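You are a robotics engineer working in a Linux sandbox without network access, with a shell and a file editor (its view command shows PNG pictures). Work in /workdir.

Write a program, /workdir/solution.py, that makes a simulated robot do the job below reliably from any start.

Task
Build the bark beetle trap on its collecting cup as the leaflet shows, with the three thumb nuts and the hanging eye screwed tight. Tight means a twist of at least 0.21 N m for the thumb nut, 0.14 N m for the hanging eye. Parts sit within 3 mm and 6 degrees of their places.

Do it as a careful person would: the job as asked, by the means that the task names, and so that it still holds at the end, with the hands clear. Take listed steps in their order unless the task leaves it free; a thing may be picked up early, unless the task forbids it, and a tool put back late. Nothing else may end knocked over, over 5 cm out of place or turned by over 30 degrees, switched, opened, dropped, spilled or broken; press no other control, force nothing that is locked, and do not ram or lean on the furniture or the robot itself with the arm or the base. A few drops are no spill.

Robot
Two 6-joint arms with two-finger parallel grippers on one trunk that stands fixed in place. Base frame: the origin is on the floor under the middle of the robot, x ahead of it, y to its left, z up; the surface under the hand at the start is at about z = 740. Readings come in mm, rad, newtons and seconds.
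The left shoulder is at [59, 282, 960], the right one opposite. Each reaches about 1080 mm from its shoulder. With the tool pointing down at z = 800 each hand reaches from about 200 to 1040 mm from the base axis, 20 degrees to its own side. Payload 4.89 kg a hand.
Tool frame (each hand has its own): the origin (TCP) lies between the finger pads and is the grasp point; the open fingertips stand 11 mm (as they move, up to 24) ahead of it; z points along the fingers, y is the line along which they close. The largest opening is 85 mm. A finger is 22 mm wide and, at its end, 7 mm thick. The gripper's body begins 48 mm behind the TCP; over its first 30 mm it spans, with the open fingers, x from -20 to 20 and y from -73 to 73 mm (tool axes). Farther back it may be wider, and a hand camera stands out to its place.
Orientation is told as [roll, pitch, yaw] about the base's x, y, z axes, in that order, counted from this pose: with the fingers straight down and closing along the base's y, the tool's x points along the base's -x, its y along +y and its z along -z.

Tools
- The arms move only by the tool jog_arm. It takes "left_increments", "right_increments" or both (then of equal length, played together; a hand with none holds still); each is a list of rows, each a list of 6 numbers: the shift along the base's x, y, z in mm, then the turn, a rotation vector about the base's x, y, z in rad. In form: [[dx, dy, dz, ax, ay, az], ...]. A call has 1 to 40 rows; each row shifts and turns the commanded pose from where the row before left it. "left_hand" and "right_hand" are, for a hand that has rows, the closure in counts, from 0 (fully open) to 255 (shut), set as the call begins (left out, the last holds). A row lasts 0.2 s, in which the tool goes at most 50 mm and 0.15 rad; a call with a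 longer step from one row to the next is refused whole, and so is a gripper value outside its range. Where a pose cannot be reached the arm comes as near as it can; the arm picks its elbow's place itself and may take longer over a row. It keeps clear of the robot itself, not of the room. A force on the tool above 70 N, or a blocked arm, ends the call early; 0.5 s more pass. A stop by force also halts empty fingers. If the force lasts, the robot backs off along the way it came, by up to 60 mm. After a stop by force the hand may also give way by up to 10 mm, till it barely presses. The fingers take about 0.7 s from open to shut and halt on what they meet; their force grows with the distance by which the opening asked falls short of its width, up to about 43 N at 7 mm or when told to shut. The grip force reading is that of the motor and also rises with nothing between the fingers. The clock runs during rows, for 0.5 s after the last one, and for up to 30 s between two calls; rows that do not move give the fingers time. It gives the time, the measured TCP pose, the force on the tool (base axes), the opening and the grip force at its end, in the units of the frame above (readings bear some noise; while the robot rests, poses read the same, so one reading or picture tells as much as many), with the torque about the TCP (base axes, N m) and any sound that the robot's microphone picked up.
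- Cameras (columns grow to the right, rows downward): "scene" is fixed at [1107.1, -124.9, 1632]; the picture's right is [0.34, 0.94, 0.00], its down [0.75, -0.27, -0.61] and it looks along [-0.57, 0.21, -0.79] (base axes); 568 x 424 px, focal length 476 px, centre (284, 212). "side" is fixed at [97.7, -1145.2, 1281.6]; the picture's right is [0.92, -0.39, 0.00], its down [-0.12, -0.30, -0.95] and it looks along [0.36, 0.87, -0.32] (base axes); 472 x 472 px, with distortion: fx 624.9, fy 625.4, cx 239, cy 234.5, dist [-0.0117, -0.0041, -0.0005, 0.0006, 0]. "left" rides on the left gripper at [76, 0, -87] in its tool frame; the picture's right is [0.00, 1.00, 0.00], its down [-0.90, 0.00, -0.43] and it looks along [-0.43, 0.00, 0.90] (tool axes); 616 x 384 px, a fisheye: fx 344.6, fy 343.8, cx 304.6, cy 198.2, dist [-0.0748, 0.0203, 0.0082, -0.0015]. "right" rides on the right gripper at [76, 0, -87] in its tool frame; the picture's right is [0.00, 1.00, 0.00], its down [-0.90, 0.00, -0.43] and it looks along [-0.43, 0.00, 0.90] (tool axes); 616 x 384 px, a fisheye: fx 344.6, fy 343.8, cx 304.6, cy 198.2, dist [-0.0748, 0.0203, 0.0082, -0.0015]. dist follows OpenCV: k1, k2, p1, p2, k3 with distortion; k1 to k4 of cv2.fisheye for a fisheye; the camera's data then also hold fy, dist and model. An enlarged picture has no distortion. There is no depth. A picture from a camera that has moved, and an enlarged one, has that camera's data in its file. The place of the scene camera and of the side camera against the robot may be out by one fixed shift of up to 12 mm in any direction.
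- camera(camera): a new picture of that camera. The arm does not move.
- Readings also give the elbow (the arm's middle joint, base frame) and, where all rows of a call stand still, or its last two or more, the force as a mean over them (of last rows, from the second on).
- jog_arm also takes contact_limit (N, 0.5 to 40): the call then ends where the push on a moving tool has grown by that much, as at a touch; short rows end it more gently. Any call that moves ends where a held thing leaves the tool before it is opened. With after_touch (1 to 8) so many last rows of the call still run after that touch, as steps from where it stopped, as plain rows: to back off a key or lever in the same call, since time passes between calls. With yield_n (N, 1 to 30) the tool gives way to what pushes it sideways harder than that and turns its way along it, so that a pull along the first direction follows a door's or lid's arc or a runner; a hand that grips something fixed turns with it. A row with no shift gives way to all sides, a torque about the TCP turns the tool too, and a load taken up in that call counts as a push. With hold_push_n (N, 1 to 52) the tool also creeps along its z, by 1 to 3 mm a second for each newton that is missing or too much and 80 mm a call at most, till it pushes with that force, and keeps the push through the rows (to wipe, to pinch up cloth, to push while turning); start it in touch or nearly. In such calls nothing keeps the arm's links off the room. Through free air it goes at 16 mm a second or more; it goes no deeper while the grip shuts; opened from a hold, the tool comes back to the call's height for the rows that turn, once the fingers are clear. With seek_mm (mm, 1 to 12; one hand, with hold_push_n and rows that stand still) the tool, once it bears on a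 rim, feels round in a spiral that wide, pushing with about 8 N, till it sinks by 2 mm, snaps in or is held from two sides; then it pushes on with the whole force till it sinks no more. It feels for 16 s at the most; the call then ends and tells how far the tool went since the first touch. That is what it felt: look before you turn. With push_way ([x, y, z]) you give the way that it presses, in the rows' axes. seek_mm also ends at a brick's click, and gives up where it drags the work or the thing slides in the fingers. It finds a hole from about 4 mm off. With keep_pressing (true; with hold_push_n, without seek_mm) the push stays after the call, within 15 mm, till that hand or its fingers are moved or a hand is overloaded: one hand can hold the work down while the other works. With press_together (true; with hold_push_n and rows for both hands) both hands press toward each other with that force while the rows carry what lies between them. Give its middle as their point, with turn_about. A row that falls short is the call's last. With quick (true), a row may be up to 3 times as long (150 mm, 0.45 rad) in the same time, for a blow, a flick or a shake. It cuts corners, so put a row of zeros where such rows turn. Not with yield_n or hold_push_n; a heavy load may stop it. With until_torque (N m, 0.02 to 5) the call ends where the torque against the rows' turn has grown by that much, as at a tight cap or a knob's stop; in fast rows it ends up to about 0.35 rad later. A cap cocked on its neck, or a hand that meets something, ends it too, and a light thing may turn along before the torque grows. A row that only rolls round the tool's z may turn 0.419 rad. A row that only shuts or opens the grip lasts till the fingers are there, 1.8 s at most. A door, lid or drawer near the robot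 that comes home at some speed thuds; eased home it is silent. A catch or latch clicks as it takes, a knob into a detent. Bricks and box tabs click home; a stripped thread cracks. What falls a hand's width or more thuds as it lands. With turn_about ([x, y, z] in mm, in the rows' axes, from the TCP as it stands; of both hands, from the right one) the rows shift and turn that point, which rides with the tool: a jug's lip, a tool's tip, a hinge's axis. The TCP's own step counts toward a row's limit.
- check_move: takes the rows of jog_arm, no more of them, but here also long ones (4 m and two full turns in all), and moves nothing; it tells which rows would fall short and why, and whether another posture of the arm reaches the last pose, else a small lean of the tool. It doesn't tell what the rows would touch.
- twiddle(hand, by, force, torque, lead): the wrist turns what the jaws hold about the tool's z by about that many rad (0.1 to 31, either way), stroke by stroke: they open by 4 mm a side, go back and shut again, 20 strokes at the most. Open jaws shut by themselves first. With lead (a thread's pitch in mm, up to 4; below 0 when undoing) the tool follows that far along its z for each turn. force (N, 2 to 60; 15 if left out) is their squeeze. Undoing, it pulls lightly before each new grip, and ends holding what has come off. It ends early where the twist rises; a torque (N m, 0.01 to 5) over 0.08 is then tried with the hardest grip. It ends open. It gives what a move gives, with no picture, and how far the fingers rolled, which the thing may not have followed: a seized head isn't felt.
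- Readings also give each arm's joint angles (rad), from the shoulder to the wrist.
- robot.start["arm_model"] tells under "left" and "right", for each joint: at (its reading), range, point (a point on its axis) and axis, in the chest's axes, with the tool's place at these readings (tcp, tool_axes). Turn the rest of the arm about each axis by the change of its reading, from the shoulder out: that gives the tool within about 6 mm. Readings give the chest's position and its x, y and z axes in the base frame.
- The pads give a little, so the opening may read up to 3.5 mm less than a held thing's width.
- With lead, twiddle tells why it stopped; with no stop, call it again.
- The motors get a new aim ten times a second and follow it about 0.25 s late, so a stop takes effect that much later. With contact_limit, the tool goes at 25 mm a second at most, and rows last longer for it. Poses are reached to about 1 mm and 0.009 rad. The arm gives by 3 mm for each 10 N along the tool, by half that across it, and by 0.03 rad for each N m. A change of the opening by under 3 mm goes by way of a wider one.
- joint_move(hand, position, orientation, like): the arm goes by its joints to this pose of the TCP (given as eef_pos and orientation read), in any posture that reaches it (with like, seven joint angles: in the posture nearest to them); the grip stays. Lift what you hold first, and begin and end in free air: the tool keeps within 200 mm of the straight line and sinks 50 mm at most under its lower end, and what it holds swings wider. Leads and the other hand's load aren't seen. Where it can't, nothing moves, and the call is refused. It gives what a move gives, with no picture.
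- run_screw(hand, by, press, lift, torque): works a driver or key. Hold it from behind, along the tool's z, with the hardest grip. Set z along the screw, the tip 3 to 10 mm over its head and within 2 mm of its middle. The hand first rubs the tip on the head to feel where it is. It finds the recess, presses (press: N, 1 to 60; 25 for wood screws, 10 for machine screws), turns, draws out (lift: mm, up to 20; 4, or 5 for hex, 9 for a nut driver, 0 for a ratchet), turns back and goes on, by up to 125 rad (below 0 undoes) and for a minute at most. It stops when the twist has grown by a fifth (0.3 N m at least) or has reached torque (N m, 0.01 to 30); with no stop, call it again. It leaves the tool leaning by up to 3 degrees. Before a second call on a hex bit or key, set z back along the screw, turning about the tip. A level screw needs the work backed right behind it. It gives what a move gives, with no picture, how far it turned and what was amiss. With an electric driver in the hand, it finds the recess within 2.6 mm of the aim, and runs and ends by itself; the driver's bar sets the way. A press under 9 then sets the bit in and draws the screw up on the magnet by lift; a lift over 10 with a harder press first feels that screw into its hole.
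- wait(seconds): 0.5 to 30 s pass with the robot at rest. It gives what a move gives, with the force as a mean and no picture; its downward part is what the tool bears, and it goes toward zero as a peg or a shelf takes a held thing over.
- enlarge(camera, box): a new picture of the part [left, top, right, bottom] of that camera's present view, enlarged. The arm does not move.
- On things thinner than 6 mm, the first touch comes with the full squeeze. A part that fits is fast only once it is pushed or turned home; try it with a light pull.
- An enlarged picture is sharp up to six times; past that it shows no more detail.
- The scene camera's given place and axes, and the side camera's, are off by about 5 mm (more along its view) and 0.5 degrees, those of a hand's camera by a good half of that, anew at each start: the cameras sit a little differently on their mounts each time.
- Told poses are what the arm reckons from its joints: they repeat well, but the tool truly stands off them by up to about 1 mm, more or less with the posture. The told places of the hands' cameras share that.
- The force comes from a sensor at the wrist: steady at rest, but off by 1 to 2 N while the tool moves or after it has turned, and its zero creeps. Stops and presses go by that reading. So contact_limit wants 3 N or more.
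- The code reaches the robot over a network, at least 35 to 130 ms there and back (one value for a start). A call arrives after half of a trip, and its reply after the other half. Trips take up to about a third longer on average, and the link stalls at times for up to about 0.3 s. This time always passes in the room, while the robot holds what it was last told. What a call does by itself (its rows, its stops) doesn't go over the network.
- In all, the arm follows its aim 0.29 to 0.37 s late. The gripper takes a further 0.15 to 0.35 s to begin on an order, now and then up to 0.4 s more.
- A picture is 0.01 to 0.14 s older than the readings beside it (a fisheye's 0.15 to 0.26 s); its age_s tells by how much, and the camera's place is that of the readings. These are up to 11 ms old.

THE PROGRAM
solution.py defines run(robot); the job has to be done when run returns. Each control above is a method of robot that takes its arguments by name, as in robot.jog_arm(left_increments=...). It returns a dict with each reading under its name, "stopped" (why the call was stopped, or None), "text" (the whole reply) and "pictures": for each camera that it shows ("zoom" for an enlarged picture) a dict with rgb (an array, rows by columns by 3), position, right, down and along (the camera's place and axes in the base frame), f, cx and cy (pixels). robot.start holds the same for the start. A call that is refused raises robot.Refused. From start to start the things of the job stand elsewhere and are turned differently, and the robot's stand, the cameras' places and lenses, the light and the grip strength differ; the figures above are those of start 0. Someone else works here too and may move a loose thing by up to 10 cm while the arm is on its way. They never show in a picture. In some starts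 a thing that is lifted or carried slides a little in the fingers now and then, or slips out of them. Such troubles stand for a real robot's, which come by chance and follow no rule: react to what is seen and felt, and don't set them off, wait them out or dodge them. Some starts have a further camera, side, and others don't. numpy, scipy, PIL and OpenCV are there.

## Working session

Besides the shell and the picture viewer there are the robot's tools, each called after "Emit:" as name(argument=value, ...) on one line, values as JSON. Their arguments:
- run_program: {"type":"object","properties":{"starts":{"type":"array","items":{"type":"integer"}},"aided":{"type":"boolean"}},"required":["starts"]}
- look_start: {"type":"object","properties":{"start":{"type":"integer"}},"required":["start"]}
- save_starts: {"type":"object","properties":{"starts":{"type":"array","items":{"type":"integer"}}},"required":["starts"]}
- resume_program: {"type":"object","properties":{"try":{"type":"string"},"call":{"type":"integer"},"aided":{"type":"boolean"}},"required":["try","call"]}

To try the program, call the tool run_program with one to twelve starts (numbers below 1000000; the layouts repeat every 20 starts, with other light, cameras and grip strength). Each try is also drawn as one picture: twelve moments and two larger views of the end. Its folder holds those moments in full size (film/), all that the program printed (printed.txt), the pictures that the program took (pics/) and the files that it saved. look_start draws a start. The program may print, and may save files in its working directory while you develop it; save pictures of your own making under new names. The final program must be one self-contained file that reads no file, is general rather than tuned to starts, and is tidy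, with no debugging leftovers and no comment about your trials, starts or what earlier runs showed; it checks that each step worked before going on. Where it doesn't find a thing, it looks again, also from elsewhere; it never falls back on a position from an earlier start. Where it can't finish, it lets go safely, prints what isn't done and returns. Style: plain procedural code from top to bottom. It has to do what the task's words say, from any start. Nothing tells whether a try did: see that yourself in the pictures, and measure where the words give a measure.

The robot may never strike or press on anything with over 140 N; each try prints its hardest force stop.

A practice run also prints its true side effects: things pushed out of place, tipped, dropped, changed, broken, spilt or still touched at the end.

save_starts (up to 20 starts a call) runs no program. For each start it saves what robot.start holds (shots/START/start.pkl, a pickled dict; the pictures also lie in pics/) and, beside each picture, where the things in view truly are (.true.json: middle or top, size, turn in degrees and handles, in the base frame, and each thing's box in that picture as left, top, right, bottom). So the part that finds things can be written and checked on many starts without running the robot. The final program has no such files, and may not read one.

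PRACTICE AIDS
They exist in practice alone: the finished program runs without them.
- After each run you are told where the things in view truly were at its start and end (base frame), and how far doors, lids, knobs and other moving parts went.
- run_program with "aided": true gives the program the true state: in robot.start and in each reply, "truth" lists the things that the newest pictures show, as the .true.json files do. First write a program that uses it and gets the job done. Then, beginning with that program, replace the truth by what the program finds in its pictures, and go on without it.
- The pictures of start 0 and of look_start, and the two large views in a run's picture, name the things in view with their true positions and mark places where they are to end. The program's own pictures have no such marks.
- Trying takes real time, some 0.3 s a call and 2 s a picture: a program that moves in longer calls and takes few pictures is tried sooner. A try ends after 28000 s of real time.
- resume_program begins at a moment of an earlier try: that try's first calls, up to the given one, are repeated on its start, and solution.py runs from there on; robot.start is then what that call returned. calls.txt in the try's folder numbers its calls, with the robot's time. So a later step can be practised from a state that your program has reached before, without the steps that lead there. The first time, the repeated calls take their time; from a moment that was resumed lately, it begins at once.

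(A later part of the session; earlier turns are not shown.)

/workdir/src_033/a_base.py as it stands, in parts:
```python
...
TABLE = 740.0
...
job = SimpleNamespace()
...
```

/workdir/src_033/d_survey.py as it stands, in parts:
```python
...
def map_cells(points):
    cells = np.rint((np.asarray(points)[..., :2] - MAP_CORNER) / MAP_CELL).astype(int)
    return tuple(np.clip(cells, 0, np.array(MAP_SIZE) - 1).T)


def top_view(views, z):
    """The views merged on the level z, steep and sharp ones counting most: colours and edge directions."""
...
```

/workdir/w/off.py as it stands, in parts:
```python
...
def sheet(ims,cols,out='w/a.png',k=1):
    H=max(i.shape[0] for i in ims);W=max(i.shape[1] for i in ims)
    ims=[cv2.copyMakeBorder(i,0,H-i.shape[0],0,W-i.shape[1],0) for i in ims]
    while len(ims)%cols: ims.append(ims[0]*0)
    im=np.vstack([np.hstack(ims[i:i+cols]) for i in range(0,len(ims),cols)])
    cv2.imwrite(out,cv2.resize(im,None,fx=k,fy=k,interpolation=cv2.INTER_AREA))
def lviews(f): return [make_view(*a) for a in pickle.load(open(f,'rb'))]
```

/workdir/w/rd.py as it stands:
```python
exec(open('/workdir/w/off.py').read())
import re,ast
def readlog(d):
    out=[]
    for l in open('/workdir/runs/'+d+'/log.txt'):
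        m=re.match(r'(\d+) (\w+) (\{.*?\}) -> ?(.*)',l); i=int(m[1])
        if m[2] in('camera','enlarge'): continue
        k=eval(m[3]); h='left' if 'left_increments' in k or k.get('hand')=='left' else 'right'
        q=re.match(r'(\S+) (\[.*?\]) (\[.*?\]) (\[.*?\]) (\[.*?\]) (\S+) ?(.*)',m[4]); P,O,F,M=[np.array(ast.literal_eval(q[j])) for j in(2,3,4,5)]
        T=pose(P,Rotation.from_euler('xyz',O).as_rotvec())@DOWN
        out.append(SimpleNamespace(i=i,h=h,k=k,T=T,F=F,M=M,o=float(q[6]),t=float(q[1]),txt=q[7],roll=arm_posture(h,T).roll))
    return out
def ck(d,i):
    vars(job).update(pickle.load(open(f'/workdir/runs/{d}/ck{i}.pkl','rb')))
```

Emit:
run_program(starts=[170,172,175,176,177,178,179,180,182,183,184,185])

```text
start 170: the program ran to its end; ended at 2225 s after 1224 calls; force stops 0; side effects: none; picture: runs/033_start170/film.png
truly, at the start (base frame, mm): collecting cup middle [641.0, 10.0, 868.0], turned -89.0 degrees; trap funnel middle [476.0, 424.0, 772.0], turned -78.0 degrees; trap funnel middle [536.0, 220.0, 772.0], turned -52.0 degrees; trap funnel middle [721.0, 208.0, 772.0], turned 97.0 degrees; short spacer middle [576.0, -268.0, 764.0], turned 152.0 degrees; short spacer middle [495.0, -35.0, 760.0], turned 123.0 degrees; short spacer middle [763.0, 4.0, 760.0], turned -50.0 degrees; short spacer middle [539.0, 49.0, 760.0], turned 150.0 degrees; short spacer middle [737.0, -183.0, 760.0], turned 64.0 degrees; short spacer middle [411.0, -220.0, 760.0], turned 64.0 degrees; long spacer middle [753.0, -77.0, 765.0], turned -179.0 degrees; long spacer middle [477.0, -446.0, 765.0], turned 40.0 degrees; long spacer middle [759.0, -449.0, 765.0], turned 151.0 degrees; drain sieve middle [507.0, -343.0,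 756.0], turned -90.0 degrees; lure holder middle [530.0, -193.0, 755.0], turned -90.0 degrees; lure vial middle [426.0, -164.0, 760.0], turned -129.0 degrees
truly, at the end (base frame, mm): collecting cup middle [641.0, 15.0, 868.0], turned -92.0 degrees; trap funnel middle [637.0, 15.0, 894.0], turned -92.0 degrees; trap funnel middle [638.0, 15.0, 806.0], turned -92.0 degrees; trap funnel middle [619.0, 5.0, 850.0], turned 149.0 degrees; short spacer middle [592.0, 77.0, 898.0], turned -168.0 degrees; short spacer middle [588.0, -43.0, 854.0], turned 112.0 degrees; short spacer middle [592.0, 78.0, 854.0], turned 60.0 degrees; short spacer middle [696.0, 14.0, 854.0], turned 104.0 degrees; short spacer middle [695.0, 14.0, 898.0], turned 70.0 degrees; short spacer middle [588.0, -45.0, 898.0], turned 57.0 degrees; long spacer middle [695.0, 13.0, 951.0], turned 156.0 degrees; long spacer middle [589.0, -44.0, 951.0], turned 64.0 degrees; long spacer middle [592.0, 78.0, 951.0], turned -143.0 degrees; drain sieve middle [626.0, 17.0, 759.0], turned -82.0 degrees; lure holder middle [642.0, 15.0, 933.0], turned -92.0 degrees; lure vial middle [625.0, 16.0, 946.0], turned 27.0 degrees
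298 Setback: X vial z154.
347 Setback: no lure vial is to be seen.
396 Setback: no lure vial is to be seen.
445 Setback: no lure vial is to be seen.
530 The long spacer did not go on; lining it up again.
619 Setback: X nut z132.
760 The thumb nut is tight at 0.30 N m.
887 The thumb nut is tight at 0.29 N m.
891 Setback: nut is not where it was.
908 Setback: nut is not where it was.
961 Setback: nut is not where it was.
1013 Setback: nut is not where it was.
1066 Setback: nut is not where it was.
1120 Setback: nut is not where it was.
1170 Setback: no nut is to be seen.
1223 Setback: nut is not where it was.
1223 Not done: thumb nut, hanging eye.

start 172: the program ran to its end; ended at 1751 s after 1012 calls; force stops 0; side effects: none; picture: runs/033_start172/film.png
truly, at the start (base frame, mm): collecting cup middle [573.0, 14.0, 868.0], turned -88.0 degrees; trap funnel middle [416.0, 438.0, 772.0], turned 44.0 degrees; trap funnel middle [480.0, 222.0, 772.0], turned -58.0 degrees; trap funnel middle [741.0, 75.0, 768.0], turned -82.0 degrees; short spacer middle [708.0, -332.0, 760.0], turned 124.0 degrees; short spacer middle [375.0, -33.0, 760.0], turned 131.0 degrees; short spacer middle [699.0, -117.0, 760.0], turned -86.0 degrees; short spacer middle [578.0, -133.0, 764.0], turned 127.0 degrees; short spacer middle [533.0, -457.0, 760.0], turned 109.0 degrees; short spacer middle [592.0, -170.0, 764.0], turned 125.0 degrees; long spacer middle [642.0, -118.0, 769.0], turned -100.0 degrees; long spacer middle [457.0, 45.0, 765.0], turned 30.0 degrees; long spacer middle [449.0, -416.0, 765.0], turned -63.0 degrees; drain sieve middle [457.0, -343.0, 756.0], turned -90.0 degrees; lure holder middle [481.0, -193.0, 755.0], turned -90.0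 degrees; lure vial middle [709.0, -163.0, 760.0], turned -175.0 degrees
truly, at the end (base frame, mm): collecting cup middle [571.0, 18.0, 868.0], turned -96.0 degrees; trap funnel middle [550.0, 31.0, 894.0], turned 24.0 degrees; trap funnel middle [568.0, 19.0, 850.0], turned -96.0 degrees; trap funnel middle [568.0, 18.0, 806.0], turned -96.0 degrees; short spacer middle [528.0, 84.0, 898.0], turned 136.0 degrees; short spacer middle [516.0, -37.0, 854.0], turned 151.0 degrees; short spacer middle [626.0, 12.0, 898.0], turned -43.0 degrees; short spacer middle [626.0, 13.0, 854.0], turned 73.0 degrees; short spacer middle [515.0, -38.0, 898.0], turned 146.0 degrees; short spacer middle [527.0, 83.0, 854.0], turned 129.0 degrees; long spacer middle [527.0, 84.0, 951.0], turned -63.0 degrees; long spacer middle [625.0, 13.0, 951.0], turned 23.0 degrees; long spacer middle [516.0, -37.0, 951.0], turned -48.0 degrees; drain sieve middle [556.0, 19.0, 759.0], turned -86.0 degrees; lure holder middle [574.0, 18.0, 933.0], turned -96.0 degrees; lure vial middle [556.0, 19.0, 946.0], turned -162.0 degrees
220 The short spacer did not go on; lining it up again.
325 Setback: X long z243.
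445 Setback: X nut z256.
588 The thumb nut is tight at 0.25 N m.
680 The thumb nut is tight at 0.29 N m.
685 Setback: nut is not where it was.
701 Setback: nut is not where it was.
751 Setback: no nut is to be seen.
801 Setback: no nut is to be seen.
854 Setback: nut is not where it was.
907 Setback: nut is not where it was.
960 Setback: nut is not where it was.
1010 Setback: no nut is to be seen.
1010 Not done: thumb nut, hanging eye.

start 175: the program ran to its end; ended at 1739 s after 819 calls; force stops 0; side effects: none; picture: runs/033_start175/film.png
truly, at the start (base frame, mm): collecting cup middle [529.0, 31.0, 868.0], turned 21.0 degrees; trap funnel middle [483.0, 429.0, 772.0], turned -53.0 degrees; trap funnel middle [504.0, 257.0, 772.0], turned -53.0 degrees; trap funnel middle [673.0, 268.0, 772.0], turned -53.0 degrees; short spacer middle [708.0, -105.0, 760.0], turned -142.0 degrees; short spacer middle [667.0, -467.0, 760.0], turned -31.0 degrees; short spacer middle [561.0, -454.0, 760.0], turned 165.0 degrees; short spacer middle [708.0, 7.0, 760.0], turned 13.0 degrees; short spacer middle [367.0, -163.0, 760.0], turned 68.0 degrees; short spacer middle [708.0, -194.0, 760.0], turned 49.0 degrees; long spacer middle [392.0, 9.0, 765.0], turned -163.0 degrees; long spacer middle [597.0, -454.0, 765.0], turned -177.0 degrees; long spacer middle [374.0, 78.0, 765.0], turned -6.0 degrees; drain sieve middle [457.0, -343.0, 756.0], turned -90.0 degrees; lure holder middle [481.0, -193.0, 755.0], turned -90.0 degrees; lure vial middle [366.0, -351.0, 760.0], turned -74.0 degrees
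truly, at the end (base frame, mm): collecting cup middle [528.0, 31.0, 868.0], turned 22.0 degrees; trap funnel middle [546.0, 14.0, 894.0], turned -98.0 degrees; trap funnel middle [546.0, 15.0, 806.0], turned -98.0 degrees; trap funnel middle [546.0, 15.0, 850.0], turned -98.0 degrees; short spacer middle [490.0, -38.0, 854.0], turned -118.0 degrees; short spacer middle [603.0, 7.0, 898.0], turned 31.0 degrees; short spacer middle [490.0, -38.0, 898.0], turned 172.0 degrees; short spacer middle [509.0, 82.0, 854.0], turned 19.0 degrees; short spacer middle [603.0, 6.0, 854.0], turned 66.0 degrees; short spacer middle [508.0, 82.0, 898.0], turned 84.0 degrees; long spacer middle [509.0, 81.0, 951.0], turned -151.0 degrees; long spacer middle [603.0, 7.0, 951.0], turned -105.0 degrees; long spacer middle [490.0, -39.0, 951.0], turned 15.0 degrees; drain sieve middle [534.0, 17.0, 759.0], turned -89.0 degrees; lure holder middle [551.0, 14.0, 933.0], turned -98.0 degrees; lure vial middle [534.0, 17.0, 946.0], turned -27.0 degrees
220 Setback: X short z142.
433 Setback: X nut z157.
511 The thumb nut is tight at 0.30 N m.
582 The thumb nut is tight at 0.32 N m.
598 Setback: X nut z183.
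615 Setback: nut needs another grip.
720 The thumb nut is tight at 0.34 N m.
736 Setback: X eye z168.
816 The hanging eye is tight at 0.22 N m.
818 The trap is built.

start 176: the program ran to its end; ended at 1552 s after 698 calls; force stops 0; side effects: none; picture: runs/033_start176/film.png
truly, at the start (base frame, mm): collecting cup middle [573.0, 24.0, 868.0], turned -170.0 degrees; trap funnel middle [447.0, 450.0, 772.0], turned -64.0 degrees; trap funnel middle [435.0, 278.0, 772.0], turned -64.0 degrees; trap funnel middle [604.0, 255.0, 772.0], turned -64.0 degrees; short spacer middle [650.0, -293.0, 760.0], turned -178.0 degrees; short spacer middle [550.0, -231.0, 764.0], turned 45.0 degrees; short spacer middle [345.0, 19.0, 760.0], turned 94.0 degrees; short spacer middle [575.0, -116.0, 764.0], turned -29.0 degrees; short spacer middle [325.0, -271.0, 760.0], turned -16.0 degrees; short spacer middle [556.0, -308.0, 764.0], turned -82.0 degrees; long spacer middle [525.0, -270.0, 769.0], turned -5.0 degrees; long spacer middle [374.0, -437.0, 747.0], turned -145.0 degrees; long spacer middle [647.0, -175.0, 765.0], turned -132.0 degrees; drain sieve middle [407.0, -343.0, 756.0], turned -90.0 degrees; lure holder middle [431.0, -193.0, 755.0], turned -90.0 degrees; lure vial middle [427.0, -437.0, 760.0], turned -27.0 degrees
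truly, at the end (base frame, mm): collecting cup middle [572.0, 25.0, 868.0], turned -169.0 degrees; trap funnel middle [572.0, 28.0, 894.0], turned -169.0 degrees; trap funnel middle [578.0, 48.0, 850.0], turned -49.0 degrees; trap funnel middle [579.0, 48.0, 806.0], turned -49.0 degrees; short spacer middle [621.0, 86.0, 898.0], turned -136.0 degrees; short spacer middle [584.0, -28.0, 854.0], turned 28.0 degrees; short spacer middle [503.0, 62.0, 854.0], turned 111.0 degrees; short spacer middle [622.0, 87.0, 854.0], turned -43.0 degrees; short spacer middle [583.0, -29.0, 898.0], turned 0.0 degrees; short spacer middle [503.0, 62.0, 898.0], turned -12.0 degrees; long spacer middle [503.0, 62.0, 951.0], turned 35.0 degrees; long spacer middle [583.0, -28.0, 951.0], turned 3.0 degrees; long spacer middle [622.0, 87.0, 951.0], turned -104.0 degrees; drain sieve middle [569.0, 40.0, 759.0], turned -39.0 degrees; lure holder middle [583.0, 52.0, 933.0], turned -49.0 degrees; lure vial middle [570.0, 39.0, 946.0], turned 0.0 degrees
360 Setback: X long z174.
426 Setback: X nut z295.
507 The thumb nut is tight at 0.29 N m.
587 The thumb nut is tight at 0.31 N m.
591 Setback: neither hand can take nut from where it is.
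606 Setback: neither hand can take nut from where it is.
621 Setback: neither hand can take nut from where it is.
636 Setback: neither hand can take nut from where it is.
651 Setback: neither hand can take nut from where it is.
667 Setback: neither hand can take nut from where it is.
682 Setback: neither hand can take nut from where it is.
697 Setback: neither hand can take nut from where it is.
697 Not done: thumb nut, hanging eye.

start 177: the program ran to its end; ended at 1266 s after 732 calls; force stops 0; side effects: none; picture: runs/033_start177/film.png
truly, at the start (base frame, mm): collecting cup middle [533.0, 57.0, 868.0], turned 1.0 degrees; trap funnel middle [492.0, 525.0, 772.0], turned 91.0 degrees; trap funnel middle [490.0, 328.0, 772.0], turned -175.0 degrees; trap funnel middle [698.0, 281.0, 772.0], turned -63.0 degrees; short spacer middle [664.0, 125.0, 760.0], turned -84.0 degrees; short spacer middle [539.0, -408.0, 760.0], turned -79.0 degrees; short spacer middle [729.0, 110.0, 760.0], turned 137.0 degrees; short spacer middle [626.0, -97.0, 764.0], turned 148.0 degrees; short spacer middle [704.0, -314.0, 764.0], turned 48.0 degrees; short spacer middle [488.0, -388.0, 747.0], turned -4.0 degrees; long spacer middle [595.0, -322.0, 769.0], turned 63.0 degrees; long spacer middle [407.0, -66.0, 765.0], turned -107.0 degrees; long spacer middle [429.0, 14.0, 765.0], turned -133.0 degrees; drain sieve middle [507.0, -293.0, 756.0], turned -90.0 degrees; lure holder middle [531.0, -143.0, 755.0], turned -90.0 degrees; lure vial middle [587.0, -389.0, 760.0], turned 125.0 degrees
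truly, at the end (base frame, mm): collecting cup middle [533.0, 57.0, 868.0], turned 1.0 degrees; trap funnel middle [532.0, 54.0, 894.0], turned 1.0 degrees; trap funnel middle [522.0, 35.0, 850.0], turned 121.0 degrees; trap funnel middle [544.0, 36.0, 806.0], turned -119.0 degrees; short spacer middle [532.0, 112.0, 854.0], turned -102.0 degrees; short spacer middle [472.0, 6.0, 898.0], turned -37.0 degrees; short spacer middle [594.0, 8.0, 854.0], turned 151.0 degrees; short spacer middle [472.0, 5.0, 854.0], turned 139.0 degrees; short spacer middle [532.0, 111.0, 898.0], turned 85.0 degrees; short spacer middle [594.0, 7.0, 898.0], turned 129.0 degrees; long spacer middle [473.0, 6.0, 951.0], turned 98.0 degrees; long spacer middle [532.0, 112.0, 951.0], turned -112.0 degrees; long spacer middle [503.0, -32.0, 747.0], turned -51.0 degrees; drain sieve middle [533.0, 42.0, 759.0], turned -119.0 degrees; lure holder middle [548.0, 33.0, 933.0], turned -120.0 degrees; lure vial middle [532.0, 42.0, 946.0], turned 167.0 degrees
263 The funnel did not go on; lining it up again.
328 Setback: X long z306.
383 Setback: neither hand can take long spacer from where it is.
434 Setback: neither hand can take long spacer from where it is.
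483 Setback: no long spacer is to be seen.
532 Setback: no long spacer is to be seen.
581 Setback: no long spacer is to be seen.
630 Setback: no long spacer is to be seen.
679 Setback: no long spacer is to be seen.
731 Setback: neither hand can take long spacer from where it is.
731 Not done: long spacer, roof, thumb nut, thumb nut, thumb nut, hanging eye.

start 178: the program ran to its end; ended at 1829 s after 957 calls; force stops 0; side effects: none; picture: runs/033_start178/film.png
truly, at the start (base frame, mm): collecting cup middle [639.0, 57.0, 868.0], turned 86.0 degrees; trap funnel middle [444.0, 497.0, 772.0], turned 76.0 degrees; trap funnel middle [398.0, 274.0, 772.0], turned 137.0 degrees; trap funnel middle [641.0, 259.0, 772.0], turned -61.0 degrees; short spacer middle [428.0, 41.0, 760.0], turned 55.0 degrees; short spacer middle [601.0, -398.0, 760.0], turned 103.0 degrees; short spacer middle [583.0, -301.0, 764.0], turned -106.0 degrees; short spacer middle [393.0, 87.0, 760.0], turned -55.0 degrees; short spacer middle [385.0, -164.0, 760.0], turned -11.0 degrees; short spacer middle [687.0, -96.0, 760.0], turned -45.0 degrees; long spacer middle [533.0, -275.0, 769.0], turned 33.0 degrees; long spacer middle [662.0, -284.0, 769.0], turned -65.0 degrees; long spacer middle [561.0, -402.0, 765.0], turned 160.0 degrees; drain sieve middle [457.0, -293.0, 756.0], turned -90.0 degrees; lure holder middle [481.0, -143.0, 755.0], turned -90.0 degrees; lure vial middle [704.0, -138.0, 760.0], turned 19.0 degrees
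truly, at the end (base frame, mm): collecting cup middle [624.0, 62.0, 868.0], turned 85.0 degrees; trap funnel middle [647.0, 71.0, 894.0], turned -36.0 degrees; trap funnel middle [627.0, 62.0, 850.0], turned 84.0 degrees; trap funnel middle [646.0, 72.0, 806.0], turned -35.0 degrees; short spacer middle [570.0, 67.0, 854.0], turned 75.0 degrees; short spacer middle [669.0, -2.0, 898.0], turned 137.0 degrees; short spacer middle [570.0, 68.0, 898.0], turned -103.0 degrees; short spacer middle [669.0, -3.0, 854.0], turned -15.0 degrees; short spacer middle [680.0, 118.0, 898.0], turned 48.0 degrees; short spacer middle [680.0, 117.0, 854.0], turned 19.0 degrees; long spacer middle [570.0, 68.0, 951.0], turned 85.0 degrees; long spacer middle [680.0, 118.0, 951.0], turned -49.0 degrees; long spacer middle [669.0, -2.0, 951.0], turned 159.0 degrees; drain sieve middle [640.0, 61.0, 759.0], turned -35.0 degrees; lure holder middle [650.0, 75.0, 933.0], turned -36.0 degrees; lure vial middle [639.0, 61.0, 946.0], turned 49.0 degrees
294 Setback: fingers did not shut on lure holder alone.
302 Setback: lure holder is not where it was.
366 Setback: X long z213.
474 Setback: X nut z202.
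552 The thumb nut is tight at 0.33 N m.
571 The thumb nut did not go on; lining it up again.
578 The thumb nut did not go on; lining it up again.
633 The thumb nut is tight at 0.30 N m.
669 Setback: X nut z256.
684 Setback: nut is not where it was.
733 Setback: no nut is to be seen.
749 Setback: nut is not where it was.
802 Setback: nut is not where it was.
851 Setback: no nut is to be seen.
904 Setback: nut is not where it was.
956 Setback: nut is not where it was.
956 Not done: thumb nut, hanging eye.

start 179: the program ran to its end; ended at 1899 s after 934 calls; force stops 0; side effects: none; picture: runs/033_start179/film.png
truly, at the start (base frame, mm): collecting cup middle [637.0, 15.0, 868.0], turned -92.0 degrees; trap funnel middle [498.0, 455.0, 772.0], turned -64.0 degrees; trap funnel middle [531.0, 229.0, 772.0], turned -63.0 degrees; trap funnel middle [701.0, 210.0, 772.0], turned -63.0 degrees; short spacer middle [412.0, -218.0, 760.0], turned 37.0 degrees; short spacer middle [448.0, 13.0, 760.0], turned 82.0 degrees; short spacer middle [745.0, -440.0, 760.0], turned -144.0 degrees; short spacer middle [628.0, -92.0, 760.0], turned 86.0 degrees; short spacer middle [578.0, -372.0, 764.0], turned -127.0 degrees; short spacer middle [483.0, -419.0, 760.0], turned 2.0 degrees; long spacer middle [588.0, -415.0, 765.0], turned 92.0 degrees; long spacer middle [737.0, -31.0, 765.0], turned -129.0 degrees; long spacer middle [653.0, -358.0, 769.0], turned 47.0 degrees; drain sieve middle [507.0, -343.0, 756.0], turned -90.0 degrees; lure holder middle [531.0, -193.0, 755.0], turned -90.0 degrees; lure vial middle [461.0, 67.0, 760.0], turned -71.0 degrees
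truly, at the end (base frame, mm): collecting cup middle [637.0, 14.0, 868.0], turned -93.0 degrees; trap funnel middle [634.0, 14.0, 894.0], turned -93.0 degrees; trap funnel middle [634.0, 14.0, 850.0], turned -93.0 degrees; trap funnel middle [634.0, 14.0, 806.0], turned -93.0 degrees; short spacer middle [692.0, 11.0, 898.0], turned 154.0 degrees; short spacer middle [584.0, -44.0, 854.0], turned 88.0 degrees; short spacer middle [584.0, -44.0, 898.0], turned -138.0 degrees; short spacer middle [590.0, 77.0, 854.0], turned 17.0 degrees; short spacer middle [692.0, 11.0, 854.0], turned -54.0 degrees; short spacer middle [591.0, 77.0, 898.0], turned 50.0 degrees; long spacer middle [692.0, 11.0, 951.0], turned 103.0 degrees; long spacer middle [591.0, 77.0, 951.0], turned 111.0 degrees; long spacer middle [583.0, -44.0, 951.0], turned 54.0 degrees; drain sieve middle [621.0, 15.0, 759.0], turned -83.0 degrees; lure holder middle [639.0, 14.0, 933.0], turned -93.0 degrees; lure vial middle [622.0, 14.0, 946.0], turned -74.0 degrees
159 Setback: X short z133.
393 The long spacer did not go on; lining it up again.
415 Setback: fingers did not shut on roof alone.
423 Setback: roof is not where it was.
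470 Setback: X nut z165.
486 Setback: nut needs another grip.
570 The thumb nut is tight at 0.31 N m.
655 The thumb nut is tight at 0.29 N m.
711 Setback: X nut z312.
727 Setback: nut needs another grip.
837 The thumb nut is tight at 0.29 N m.
852 Setback: X eye z291.
931 The hanging eye is tight at 0.22 N m.
933 The trap is built.

start 180: the program ran to its end; ended at 2326 s after 1009 calls; force stops 0; side effects: none; picture: runs/033_start180/film.png
truly, at the start (base frame, mm): collecting cup middle [593.0, 102.0, 868.0], turned -85.0 degrees; trap funnel middle [469.0, 496.0, 772.0], turned -59.0 degrees; trap funnel middle [434.0, 286.0, 772.0], turned -1.0 degrees; trap funnel middle [642.0, 316.0, 772.0], turned -59.0 degrees; short spacer middle [373.0, -270.0, 760.0], turned -12.0 degrees; short spacer middle [533.0, -343.0, 760.0], turned -145.0 degrees; short spacer middle [700.0, -222.0, 760.0], turned 40.0 degrees; short spacer middle [718.0, 90.0, 760.0], turned -171.0 degrees; short spacer middle [385.0, -212.0, 760.0], turned -143.0 degrees; short spacer middle [697.0, -42.0, 760.0], turned 12.0 degrees; long spacer middle [650.0, -124.0, 769.0], turned 139.0 degrees; long spacer middle [470.0, 138.0, 765.0], turned -16.0 degrees; long spacer middle [651.0, -43.0, 769.0], turned 111.0 degrees; drain sieve middle [457.0, -243.0, 756.0], turned -90.0 degrees; lure holder middle [481.0, -93.0, 755.0], turned -90.0 degrees; lure vial middle [442.0, -347.0, 760.0], turned -11.0 degrees
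truly, at the end (base frame, mm): collecting cup middle [593.0, 102.0, 868.0], turned -86.0 degrees; trap funnel middle [589.0, 102.0, 894.0], turned -86.0 degrees; trap funnel middle [571.0, 111.0, 850.0], turned 34.0 degrees; trap funnel middle [590.0, 102.0, 806.0], turned -86.0 degrees; short spacer middle [539.0, 160.0, 898.0], turned 8.0 degrees; short spacer middle [546.0, 39.0, 898.0], turned -102.0 degrees; short spacer middle [539.0, 159.0, 854.0], turned 34.0 degrees; short spacer middle [648.0, 106.0, 898.0], turned -130.0 degrees; short spacer middle [547.0, 39.0, 854.0], turned -151.0 degrees; short spacer middle [647.0, 106.0, 854.0], turned 38.0 degrees; long spacer middle [546.0, 39.0, 951.0], turned 128.0 degrees; long spacer middle [647.0, 105.0, 951.0], turned -29.0 degrees; long spacer middle [539.0, 160.0, 951.0], turned 154.0 degrees; drain sieve middle [578.0, 101.0, 759.0], turned -96.0 degrees; lure holder middle [595.0, 102.0, 933.0], turned -86.0 degrees; lure vial middle [578.0, 102.0, 946.0], turned 47.0 degrees
158 Setback: X short z218.
199 Setback: fingers did not shut on funnel alone.
205 Setback: funnel is not where it was.
233 The funnel did not go on; lining it up again.
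344 The lure holder did not go on; lining it up again.
469 Setback: X nut z311.
485 Setback: nut needs another grip.
557 The thumb nut is tight at 0.30 N m.
627 The thumb nut is tight at 0.29 N m.
642 Setback: hand met something beside nut.
702 Setback: X nut z286.
716 Setback: nut needs another grip.
774 The thumb nut did not go on; lining it up again.
841 The thumb nut is tight at 0.29 N m.
858 Setback: X eye z150.
932 Setback: no eye can be brought to its seat.
1006 The hanging eye is tight at 0.24 N m.
1008 The trap is built.

start 182: the program ran to its end; ended at 2071 s after 1123 calls; force stops 0; side effects: none; picture: runs/033_start182/film.png
truly, at the start (base frame, mm): collecting cup middle [763.0, 54.0, 868.0], turned -89.0 degrees; trap funnel middle [649.0, 501.0, 772.0], turned -85.0 degrees; trap funnel middle [673.0, 283.0, 772.0], turned -61.0 degrees; trap funnel middle [843.0, 270.0, 772.0], turned -61.0 degrees; short spacer middle [875.0, 105.0, 760.0], turned -112.0 degrees; short spacer middle [637.0, 96.0, 760.0], turned 148.0 degrees; short spacer middle [577.0, -245.0, 760.0], turned 24.0 degrees; short spacer middle [875.0, -390.0, 760.0], turned -96.0 degrees; short spacer middle [748.0, -383.0, 760.0], turned 180.0 degrees; short spacer middle [836.0, -386.0, 760.0], turned -3.0 degrees; long spacer middle [887.0, -220.0, 765.0], turned -157.0 degrees; long spacer middle [857.0, -343.0, 769.0], turned 138.0 degrees; long spacer middle [887.0, -34.0, 765.0], turned -100.0 degrees; drain sieve middle [657.0, -293.0, 756.0], turned -90.0 degrees; lure holder middle [699.0, -132.0, 755.0], turned -78.0 degrees; lure vial middle [564.0, -107.0, 760.0], turned 100.0 degrees
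truly, at the end (base frame, mm): collecting cup middle [687.0, 48.0, 868.0], turned -90.0 degrees; trap funnel middle [684.0, 48.0, 894.0], turned -90.0 degrees; trap funnel middle [683.0, 47.0, 806.0], turned -90.0 degrees; trap funnel middle [683.0, 48.0, 850.0], turned -90.0 degrees; short spacer middle [741.0, 48.0, 854.0], turned -149.0 degrees; short spacer middle [637.0, -13.0, 854.0], turned 167.0 degrees; short spacer middle [636.0, 107.0, 854.0], turned 38.0 degrees; short spacer middle [637.0, -13.0, 898.0], turned -71.0 degrees; short spacer middle [742.0, 48.0, 898.0], turned 148.0 degrees; short spacer middle [637.0, 108.0, 898.0], turned 23.0 degrees; long spacer middle [637.0, 108.0, 951.0], turned -96.0 degrees; long spacer middle [637.0, -13.0, 951.0], turned 139.0 degrees; long spacer middle [742.0, 48.0, 951.0], turned -90.0 degrees; drain sieve middle [671.0, 47.0, 759.0], turned -90.0 degrees; lure holder middle [689.0, 48.0, 933.0], turned -90.0 degrees; lure vial middle [672.0, 48.0, 946.0], turned 96.0 degrees
204 Setback: left arm did not get where it was sent (stopped in row 11 (left hand): held thing left tool; commande
412 Setback: X long z208.
459 The long spacer did not go on; lining it up again.
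525 Setback: X nut z140.
546 Setback: right arm did not get where it was sent (stopped in row 12 (right hand): held thing left tool; comman
563 Setback: nut needs another grip.
666 The thumb nut is tight at 0.30 N m.
792 The thumb nut is tight at 0.30 N m.
798 Setback: neither hand can take nut from where it is.
815 Setback: nut is not where it was.
868 Setback: nut is not where it was.
918 Setback: no nut is to be seen.
967 Setback: no nut is to be seen.
1019 Setback: neither hand can take nut from where it is.
1072 Setback: nut is not where it was.
1121 Setback: no nut is to be seen.
1121 Not done: thumb nut, hanging eye.

start 183: the program ran to its end; ended at 1952 s after 981 calls; force stops 0; side effects: none; picture: runs/033_start183/film.png
truly, at the start (base frame, mm): collecting cup middle [548.0, 9.0, 868.0], turned -91.0 degrees; trap funnel middle [468.0, 395.0, 772.0], turned -62.0 degrees; trap funnel middle [414.0, 185.0, 772.0], turned 101.0 degrees; trap funnel middle [630.0, 205.0, 772.0], turned -62.0 degrees; short spacer middle [356.0, -289.0, 760.0], turned 84.0 degrees; short spacer middle [702.0, -397.0, 760.0], turned 54.0 degrees; short spacer middle [524.0, -445.0, 760.0], turned 111.0 degrees; short spacer middle [689.0, -50.0, 760.0], turned -145.0 degrees; short spacer middle [563.0, -452.0, 760.0], turned -18.0 degrees; short spacer middle [689.0, -190.0, 760.0], turned -153.0 degrees; long spacer middle [438.0, 37.0, 765.0], turned -143.0 degrees; long spacer middle [604.0, -462.0, 765.0], turned -122.0 degrees; long spacer middle [392.0, -438.0, 765.0], turned 179.0 degrees; drain sieve middle [457.0, -343.0, 756.0], turned -90.0 degrees; lure holder middle [481.0, -193.0, 755.0], turned -90.0 degrees; lure vial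 middle [482.0, -440.0, 760.0], turned 58.0 degrees
truly, at the end (base frame, mm): collecting cup middle [547.0, 10.0, 868.0], turned -93.0 degrees; trap funnel middle [544.0, 11.0, 894.0], turned -93.0 degrees; trap funnel middle [527.0, 23.0, 806.0], turned 27.0 degrees; trap funnel middle [544.0, 11.0, 850.0], turned -93.0 degrees; short spacer middle [601.0, 8.0, 854.0], turned 99.0 degrees; short spacer middle [500.0, 74.0, 898.0], turned 123.0 degrees; short spacer middle [493.0, -47.0, 898.0], turned 119.0 degrees; short spacer middle [501.0, 74.0, 854.0], turned -100.0 degrees; short spacer middle [602.0, 8.0, 898.0], turned 50.0 degrees; short spacer middle [494.0, -47.0, 854.0], turned -155.0 degrees; long spacer middle [601.0, 8.0, 951.0], turned 78.0 degrees; long spacer middle [493.0, -47.0, 951.0], turned -106.0 degrees; long spacer middle [500.0, 74.0, 951.0], turned -98.0 degrees; drain sieve middle [532.0, 11.0, 759.0], turned -84.0 degrees; lure holder middle [549.0, 11.0, 933.0], turned -93.0 degrees; lure vial middle [531.0, 12.0, 946.0], turned 106.0 degrees
324 Setback: X long z311.
468 Setback: X nut z201.
484 Setback: nut needs another grip.
554 The thumb nut is tight at 0.29 N m.
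647 The thumb nut is tight at 0.29 N m.
701 Setback: X nut z209.
714 Setback: neither hand can take nut from where it is.
727 Setback: neither hand can take nut from where it is.
778 Setback: nut is not where it was.
827 Setback: neither hand can take nut from where it is.
876 Setback: no nut is to be seen.
928 Setback: nut is not where it was.
980 Setback: nut is not where it was.
980 Not done: thumb nut, hanging eye.

start 184: the program ran to its end; ended at 1786 s after 887 calls; force stops 0; side effects: none; picture: runs/033_start184/film.png
truly, at the start (base frame, mm): collecting cup middle [791.0, 64.0, 868.0], turned -1.0 degrees; trap funnel middle [685.0, 467.0, 772.0], turned -63.0 degrees; trap funnel middle [675.0, 294.0, 772.0], turned -63.0 degrees; trap funnel middle [844.0, 274.0, 772.0], turned -63.0 degrees; short spacer middle [631.0, 27.0, 760.0], turned 123.0 degrees; short spacer middle [947.0, 147.0, 760.0], turned -150.0 degrees; short spacer middle [677.0, 74.0, 760.0], turned 5.0 degrees; short spacer middle [826.0, -225.0, 764.0], turned -180.0 degrees; short spacer middle [792.0, -295.0, 764.0], turned -39.0 degrees; short spacer middle [790.0, -242.0, 764.0], turned -127.0 degrees; long spacer middle [901.0, 25.0, 765.0], turned -90.0 degrees; long spacer middle [905.0, -261.0, 765.0], turned 96.0 degrees; long spacer middle [570.0, -365.0, 765.0], turned 175.0 degrees; drain sieve middle [657.0, -293.0, 756.0], turned -90.0 degrees; lure holder middle [681.0, -143.0, 755.0], turned -90.0 degrees; lure vial middle [736.0, -399.0, 760.0], turned 180.0 degrees
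truly, at the end (base frame, mm): collecting cup middle [688.0, 45.0, 868.0], turned -2.0 degrees; trap funnel middle [698.0, 22.0, 894.0], turned -122.0 degrees; trap funnel middle [699.0, 22.0, 806.0], turned -123.0 degrees; trap funnel middle [699.0, 22.0, 850.0], turned -123.0 degrees; short spacer middle [691.0, 100.0, 854.0], turned 166.0 degrees; short spacer middle [747.0, -9.0, 854.0], turned -122.0 degrees; short spacer middle [626.0, -3.0, 854.0], turned 53.0 degrees; short spacer middle [691.0, 99.0, 898.0], turned -153.0 degrees; short spacer middle [747.0, -8.0, 898.0], turned -90.0 degrees; short spacer middle [626.0, -3.0, 898.0], turned -78.0 degrees; long spacer middle [691.0, 99.0, 951.0], turned -115.0 degrees; long spacer middle [626.0, -3.0, 951.0], turned 130.0 degrees; long spacer middle [747.0, -8.0, 951.0], turned -146.0 degrees; drain sieve middle [688.0, 29.0, 759.0], turned -124.0 degrees; lure holder middle [702.0, 20.0, 933.0], turned -122.0 degrees; lure vial middle [687.0, 30.0, 946.0], turned -143.0 degrees
118 Setback: fingers did not shut on drain sieve alone.
126 Setback: drain sieve is not where it was.
235 Setback: X short z193.
503 Setback: X nut z167.
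587 The thumb nut is tight at 0.29 N m.
656 The thumb nut is tight at 0.29 N m.
672 Setback: X nut z170.
762 The thumb nut is tight at 0.31 N m.
778 Setback: X eye z220.
802 Setback: hand met something beside eye.
884 The hanging eye is tight at 0.24 N m.
886 The trap is built.

start 185: the program ran to its end; ended at 2108 s after 1014 calls; force stops 0; side effects: none; picture: runs/033_start185/film.png
truly, at the start (base frame, mm): collecting cup middle [681.0, -19.0, 868.0], turned 3.0 degrees; trap funnel middle [634.0, 405.0, 772.0], turned -65.0 degrees; trap funnel middle [620.0, 233.0, 772.0], turned -65.0 degrees; trap funnel middle [788.0, 209.0, 772.0], turned -65.0 degrees; short spacer middle [811.0, 11.0, 760.0], turned -154.0 degrees; short spacer middle [710.0, -301.0, 764.0], turned 119.0 degrees; short spacer middle [535.0, 45.0, 760.0], turned -26.0 degrees; short spacer middle [516.0, -169.0, 760.0], turned -110.0 degrees; short spacer middle [859.0, -376.0, 760.0], turned -37.0 degrees; short spacer middle [518.0, -345.0, 747.0], turned 87.0 degrees; long spacer middle [513.0, -227.0, 765.0], turned -45.0 degrees; long spacer middle [885.0, 49.0, 765.0], turned 58.0 degrees; long spacer middle [692.0, -433.0, 765.0], turned 166.0 degrees; drain sieve middle [607.0, -343.0, 756.0], turned -90.0 degrees; lure holder middle [631.0, -193.0, 755.0], turned -90.0 degrees; lure vial middle [535.0, -73.0, 760.0], turned -87.0 degrees
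truly, at the end (base frame, mm): collecting cup middle [681.0, -19.0, 868.0], turned 2.0 degrees; trap funnel middle [693.0, -40.0, 894.0], turned -118.0 degrees; trap funnel middle [693.0, -41.0, 850.0], turned -118.0 degrees; trap funnel middle [693.0, -40.0, 806.0], turned -118.0 degrees; short spacer middle [680.0, 35.0, 854.0], turned -73.0 degrees; short spacer middle [680.0, 35.0, 898.0], turned 136.0 degrees; short spacer middle [622.0, -72.0, 854.0], turned -28.0 degrees; short spacer middle [744.0, -68.0, 854.0], turned -154.0 degrees; short spacer middle [623.0, -71.0, 898.0], turned 10.0 degrees; short spacer middle [744.0, -68.0, 898.0], turned 99.0 degrees; long spacer middle [622.0, -72.0, 951.0], turned -19.0 degrees; long spacer middle [680.0, 35.0, 951.0], turned 51.0 degrees; long spacer middle [743.0, -68.0, 951.0], turned -160.0 degrees; drain sieve middle [683.0, -34.0, 759.0], turned -108.0 degrees; lure holder middle [697.0, -43.0, 933.0], turned -118.0 degrees; lure vial middle [681.0, -34.0, 946.0], turned -90.0 degrees
366 Setback: X long z140.
445 Setback: X nut z180.
461 Setback: nut needs another grip.
557 The thumb nut is tight at 0.28 N m.
673 The thumb nut is tight at 0.29 N m.
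727 Setback: X nut z177.
745 Setback: nut is not where it was.
894 The thumb nut is tight at 0.30 N m.
910 Setback: X eye z194.
1011 The hanging eye is tight at 0.24 N m.
1013 The trap is built.
```

```bash
cd /workdir && cat w/t6.py && for s in 170 172 176 177 178 182 183; do echo == $s; grep -E 'found|Setback' runs/033_start$s/trace.txt | tail -n +3 | cut -c1-110 | awk 'NF>3 || !/^found/' | tail -16; done 2>&1 | head -150; ls runs/033_start176 | head -20
```

```text
exec(open('/workdir/w/rd.py').read())
def best_at(d,n):
    R=[]
    for f in sorted(glob.glob(f'runs/{d}/fit{n:03d}_*resting.pkl')):
        a,form,frame,freedom,screens,pivot,job.mount,r=pickle.load(open(f,'rb')); kind='eye' if form.hoop else 'nut'
        form.lobed=getattr(form,'lobed',(12.6,13.45)*bool(getattr(form,'lobes',0))); R.append((r[1]-CONVINCING.get((kind,stance(frame)),.55)-.15*min(abs(r[0][2,0]),.5),r[0],form,a,kind))
    return max(R,key=lambda o:o[0])
def crop(v,form,fr,mid,k=3.,w=300,txt=''):
    c=project(v,mid)[0]; s=pixels_per_mm(v,mid); k=k/s; M=np.array([[k,0,w/2-k*c[0]],[0,k,w/2-k*c[1]]])
    im=cv2.warpAffine(draw(v,[(form,fr)],1,.3),M,(w,w),flags=cv2.INTER_AREA); cv2.putText(im,txt,(2,14),0,.5,(0,255,255)); return im
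def lastck(d,n):
    ck(d,[f[-8:-4] for f in sorted(glob.glob(f'runs/{d}/ckr*')) if int(f[-7:-4])<=n][-1])
if __name__=='__main__':
  ims=[]
  for a in sys.argv[2:]:
    s,*ns=a.split(':'); d=sorted(glob.glob(f'runs/*_start{s}'))[-1][5:]
    for n in ns:
      lo,hi=map(int,(n.split('-')*2)[:2])
      for n in sorted({int(f.split('/fit')[1][:3]) for f in glob.glob(f'runs/{d}/fit*resting.pkl')}):
        if not lo<=n<=hi: continue
        lastck(d,n); m,fr,form,A,kind=best_at(d,n); mid=apply(fr,(0,0,HEIGHT[kind]/2))
        print(s,n,kind,'%.2f'%m,(mid-(0,0,floor_at(mid))).round(1),'lean %.2f head %.2f roll %.2f'%(lean_of(fr),np.arctan2(fr[1,2],fr[0,2]),fr[2,0]),'inland %.0f'%job.inland[map_cells(mid)])
        ims.append(crop(make_view(*A),form,fr,mid,2.6,230,f'{s}:{n}'))
  sheet(ims,int(sys.argv[1]))
== 170
Setback: nut is not where it was. call 908
found eye(631,-271)0.63 call 958
found nut~1.57(684,-91)0.32 call 958
Setback: nut is not where it was. call 961
found eye(631,-271)0.58 call 1010
found nut~1.57(715,1)0.36 call 1010
Setback: nut is not where it was. call 1013
found nut~1.57(596,113)0.41 eye(631,-270)0.59 call 1063
Setback: nut is not where it was. call 1066
found nut~1.57(573,92)0.46 eye(631,-270)0.61 call 1117
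Setback: nut is not where it was. call 1120
found eye(631,-271)0.65 call 1170
Setback: no nut is to be seen. call 1170
found eye(631,-271)0.59 call 1220
found nut~1.57(720,24)0.38 call 1220
Setback: nut is not where it was. call 1223
== 172
found nut~1.57(570,112)0.56 call 698
Setback: nut is not where it was. call 701
found eye(380,-233)0.58 call 751
Setback: no nut is to be seen. call 751
found eye(380,-233)0.58 call 801
Setback: no nut is to be seen. call 801
found eye(380,-234)0.62 call 851
found nut~1.57(656,54)0.32 call 851
Setback: nut is not where it was. call 854
found eye(381,-234)0.63 call 904
found nut~1.57(506,93)0.35 call 904
Setback: nut is not where it was. call 907
found nut~1.57(548,109)0.43 eye(380,-233)0.59 call 957
Setback: nut is not where it was. call 960
found eye(379,-233)0.60 call 1010
Setback: no nut is to be seen. call 1010
== 176
found nut~1.57(501,-41)0.52 call 439
Setback: neither hand can take nut from where it is. call 591
found nut~1.57(501,-41)0.50 call 604
Setback: neither hand can take nut from where it is. call 606
found nut~1.57(501,-41)0.51 call 619
Setback: neither hand can take nut from where it is. call 621
found nut~1.57(501,-41)0.49 call 634
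Setback: neither hand can take nut from where it is. call 636
found nut~1.57(501,-40)0.49 call 649
Setback: neither hand can take nut from where it is. call 651
found nut~1.57(502,-40)0.48 call 665
Setback: neither hand can take nut from where it is. call 667
found nut~1.57(501,-40)0.50 call 680
Setback: neither hand can take nut from where it is. call 682
found nut~1.57(501,-41)0.47 call 695
Setback: neither hand can take nut from where it is. call 697
== 177
Setback: neither hand can take long spacer from where it is. call 383
found roof(697,444)0.68 nut(691,19)0.76 nut(422,-248)0.73 nut(631,-385)0.73 eye(413,-139)0.59 call 432
found long~1.57(504,-34)0.33 call 432
Setback: neither hand can take long spacer from where it is. call 434
found roof(696,444)0.63 nut(632,-386)0.82 nut(690,22)0.75 nut(423,-248)0.71 eye(413,-139)0.59 call 483
Setback: no long spacer is to be seen. call 483
found roof(696,444)0.71 nut(690,20)0.75 nut(632,-386)0.75 nut(423,-248)0.74 eye(413,-139)0.59 call 532
Setback: no long spacer is to be seen. call 532
found roof(696,444)0.70 nut(632,-386)0.78 nut(424,-248)0.75 nut(691,19)0.71 eye(413,-139)0.57 call 581
Setback: no long spacer is to be seen. call 581
found roof(697,444)0.71 nut(691,19)0.76 nut(423,-248)0.74 nut(631,-386)0.73 eye(412,-139)0.59 call 630
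Setback: no long spacer is to be seen. call 630
found roof(696,444)0.63 nut(632,-386)0.81 nut(690,21)0.73 nut(423,-247)0.72 eye(412,-139)0.59 call 679
Setback: no long spacer is to be seen. call 679
found roof(696,444)0.68 nut(632,-386)0.76 nut(690,21)0.75 nut(423,-248)0.73 long~1.57(503,-34)0.58 eye(413,-14
Setback: neither hand can take long spacer from where it is. call 731
== 178
found nut~1.57(676,146)0.52 call 682
Setback: nut is not where it was. call 684
found eye(700,-356)0.51 call 733
Setback: no nut is to be seen. call 733
found nut~1.57(677,149)0.44 call 747
Setback: nut is not where it was. call 749
found eye(700,-355)0.53 call 799
found nut~1.57(676,149)0.34 call 799
Setback: nut is not where it was. call 802
found eye(700,-356)0.51 call 851
Setback: no nut is to be seen. call 851
found nut~1.57(745,105)0.44 eye(700,-355)0.54 call 901
Setback: nut is not where it was. call 904
found eye(700,-355)0.49 call 953
found nut~1.57(677,148)0.31 call 953
Setback: nut is not where it was. call 956
== 182
Setback: nut is not where it was. call 815
found eye(616,-389)0.65 call 865
found nut~1.57(858,-345)0.38 call 865
Setback: nut is not where it was. call 868
found eye(616,-389)0.67 call 918
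Setback: no nut is to be seen. call 918
found eye(616,-390)0.67 call 967
Setback: no nut is to be seen. call 967
found eye(616,-389)0.65 call 1016
found nut~1.57(857,-341)0.31 call 1016
Setback: neither hand can take nut from where it is. call 1019
found eye(617,-389)0.65 call 1069
found nut~1.57(624,-50)0.33 call 1069
Setback: nut is not where it was. call 1072
found eye(616,-389)0.69 call 1121
Setback: no nut is to be seen. call 1121
== 183
found nut(486,-97)0.43 call 727
Setback: neither hand can take nut from where it is. call 727
found eye(549,-390)0.55 call 776
found nut~1.57(469,-50)0.35 call 776
Setback: nut is not where it was. call 778
found eye(548,-391)0.60 call 827
found nut(487,-97)0.35 call 827
Setback: neither hand can take nut from where it is. call 827
found eye(549,-391)0.54 call 876
Setback: no nut is to be seen. call 876
found eye(548,-391)0.59 call 925
found nut~1.57(625,6)0.38 call 925
Setback: nut is not where it was. call 928
found eye(549,-391)0.53 call 977
found nut~1.57(532,105)0.41 call 977
Setback: nut is not where it was. call 980
calls.txt
ck0.pkl
ck1.pkl
ck10.pkl
ck11.pkl
ck12.pkl
ck13.pkl
ck14.pkl
ck15.pkl
ck16.pkl
ck17.pkl
ck18.pkl
ck2.pkl
ck3.pkl
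ck4.pkl
ck5.pkl
ck6.pkl
ck7.pkl
ck8.pkl
ck9.pkl
```

```bash
cd /workdir && cat w/rd.py w/spy.py && ls runs/033_start170 | grep -E '^views' | tr '\n' ' ' && ls runs/033_start170/film | tr '\n' ' ' && grep -n -A3 'X nut' runs/033_start1{70,72,78,82,83}/trace.txt | cut -c10-130 | grep -E 'X nut|found'
```

```text
exec(open('/workdir/w/off.py').read())
import re,ast
def readlog(d):
    out=[]
    for l in open('/workdir/runs/'+d+'/log.txt'):
        m=re.match(r'(\d+) (\w+) (\{.*?\}) -> ?(.*)',l); i=int(m[1])
        if m[2] in('camera','enlarge'): continue
        k=eval(m[3]); h='left' if 'left_increments' in k or k.get('hand')=='left' else 'right'
        q=re.match(r'(\S+) (\[.*?\]) (\[.*?\]) (\[.*?\]) (\[.*?\]) (\S+) ?(.*)',m[4]); P,O,F,M=[np.array(ast.literal_eval(q[j])) for j in(2,3,4,5)]
        T=pose(P,Rotation.from_euler('xyz',O).as_rotvec())@DOWN
        out.append(SimpleNamespace(i=i,h=h,k=k,T=T,F=F,M=M,o=float(q[6]),t=float(q[1]),txt=q[7],roll=arm_posture(h,T).roll))
    return out
def ck(d,i):
    vars(job).update(pickle.load(open(f'/workdir/runs/{d}/ck{i}.pkl','rb')))
import pickle, time, traceback
np.set_printoptions(precision=2,suppress=True,linewidth=200)
class Spy:
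    def __init__(s,r): s.r=r; s.start=r.start; s.Refused=r.Refused; s.n=0; s.f=open('log.txt','w')
    def __getattr__(s,name):
        def call(**k):
            s.n+=1
            o=getattr(s.r,name)(**k)
            h=k.get('hand') or k.get('camera') or ('left' if 'left_increments' in k else 'right')
            kk={a:((len(b),np.sum(b,0).round(2).tolist()) if a.endswith('increments') else b) for a,b in k.items()}
            txt=' '.join(l for l in o['text'].split('\n') if not l.startswith(('left_','right_','chest','time')))
            print(s.n,name,kk,'->',*([o.get('time')]+[o.get(h+'_'+q) for q in('eef_pos','orientation','ft_force','moment','opening')] if name not in('camera','enlarge') else []),txt[:400] if name not in('camera','enlarge') else '',file=s.f,flush=True)
            return o
        return call
def keep(views,name):
    pickle.dump([(v.lens,v.hand,v.tool,v.opening) for v in views],open(name+'.pkl','wb'))
_fit=fit; NF=[0]
def fit(views,form,frame,freedom,screens=(),pivot=None,near=False):
    r=_fit(views,form,frame,freedom,screens,pivot,near); NF[0]+=1
    who=traceback.extract_stack()[-2].name; v=views
    name=f'fit{job.robot.n:03d}_{NF[0]:03d}_{who}'
    P=pose(frame[:3,3]) if pivot is None else pivot
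    print(' ',name,f'{r[1]:.2f}',step_between(np.eye(4),inverse(P)@r[0]@inverse(frame)@P)*(1,1,1,1e3,1e3,1e3))
    pickle.dump(((v.lens,v.hand,v.tool,v.opening),form,frame,freedom,screens,pivot,dict(job.mount),r),open(name+'.pkl','wb'))
    return r
def checkpoint(i):
    print('checkpoint',i,'call',job.robot.n,'t',job.reading['time'],'cpu',round(time.process_time()))
    d={k:v for k,v in vars(job).items() if k not in('robot','candidates','lens','reading')}
    d['lens']={h:dict(job.lens[h],rgb=job.lens[h]['rgb'][...,:0]) for h in HANDS}; d['step']=i; d['calls']=job.robot.n
    d['reading']={k:v for k,v in job.reading.items() if k!='pictures'}
    pickle.dump(d,open(f'ck{i}.pkl','wb'))
def restore(robot,text):
    import zlib,base64
    vars(job).update(pickle.loads(zlib.decompress(base64.b64decode(text)))); job.robot=Spy(robot); job.robot.n=job.calls; job.inland = cv2.distanceTransform(np.pad(np.uint8(job.table), 1), cv2.DIST_L2, 5)[1:-1, 1:-1] * MAP_CELL
CK=None
views037.pkl views063.pkl views1010.pkl views1027.pkl views1063.pkl views1080.pkl views1117.pkl views1134.pkl views1170.pkl views1184.pkl views1220.pkl views311.pkl views347.pkl views360.pkl views396.pkl views409.pkl views445.pkl views458.pkl views495.pkl views632.pkl views668.pkl views772.pkl views808.pkl views905.pkl views922.pkl views958.pkl views974.pkl 00_0s.png 01_63s.png 02_152s.png 03_221s.png 04_345s.png 05_533s.png 06_813s.png 07_1067s.png 08_1315s.png 09_1536s.png 10_1897s.png 11_2225s.png start170/trace.txt:252:Setback: X nut z132. call 619
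start172/trace.txt:206:Setback: X nut z256. call 445
start178/trace.txt:220:Setback: X nut z202. call 474
start178/trace.txt:310:Setback: X nut z256. call 669
start182/trace.txt:226:Setback: X nut z140. call 525
start183/trace.txt:204:Setback: X nut z201. call 468
start183/trace.txt:334:Setback: X nut z209. call 701
```

```bash
cd /workdir && cat > w/t10.py <<'E'
exec(open('/workdir/w/rd.py').read())
ims=[]
for a in sys.argv[1:]:
    s,n=a.split(':'); d=sorted(glob.glob(f'runs/*_start{s}'))[-1][5:]; ck(d,'r'+n); V=lviews(f'runs/{d}/views{n}.pkl')
    im=np.ascontiguousarray(np.uint8(np.clip(top_view(V,TABLE+12).colour,0,255))[...,::-1])
    r,c=map_cells(job.last_seen['nut']); cv2.circle(im,(int(c),int(r)),22,(0,0,255),1); cv2.putText(im,a,(5,25),0,.8,(0,255,255),2)
    ims.append(im[20:620,50:820])
sheet(ims,2,k=.9)
E
ls runs/033_start172 | grep ^views | tr '\n' ' '; python3 w/t10.py 170:958 172:751 178:733 182:865
```

```text
views037.pkl views063.pkl views1010.pkl views336.pkl views458.pkl views494.pkl views698.pkl views715.pkl views751.pkl views765.pkl views801.pkl views815.pkl views851.pkl views868.pkl views904.pkl views921.pkl views957.pkl views974.pkl 
```

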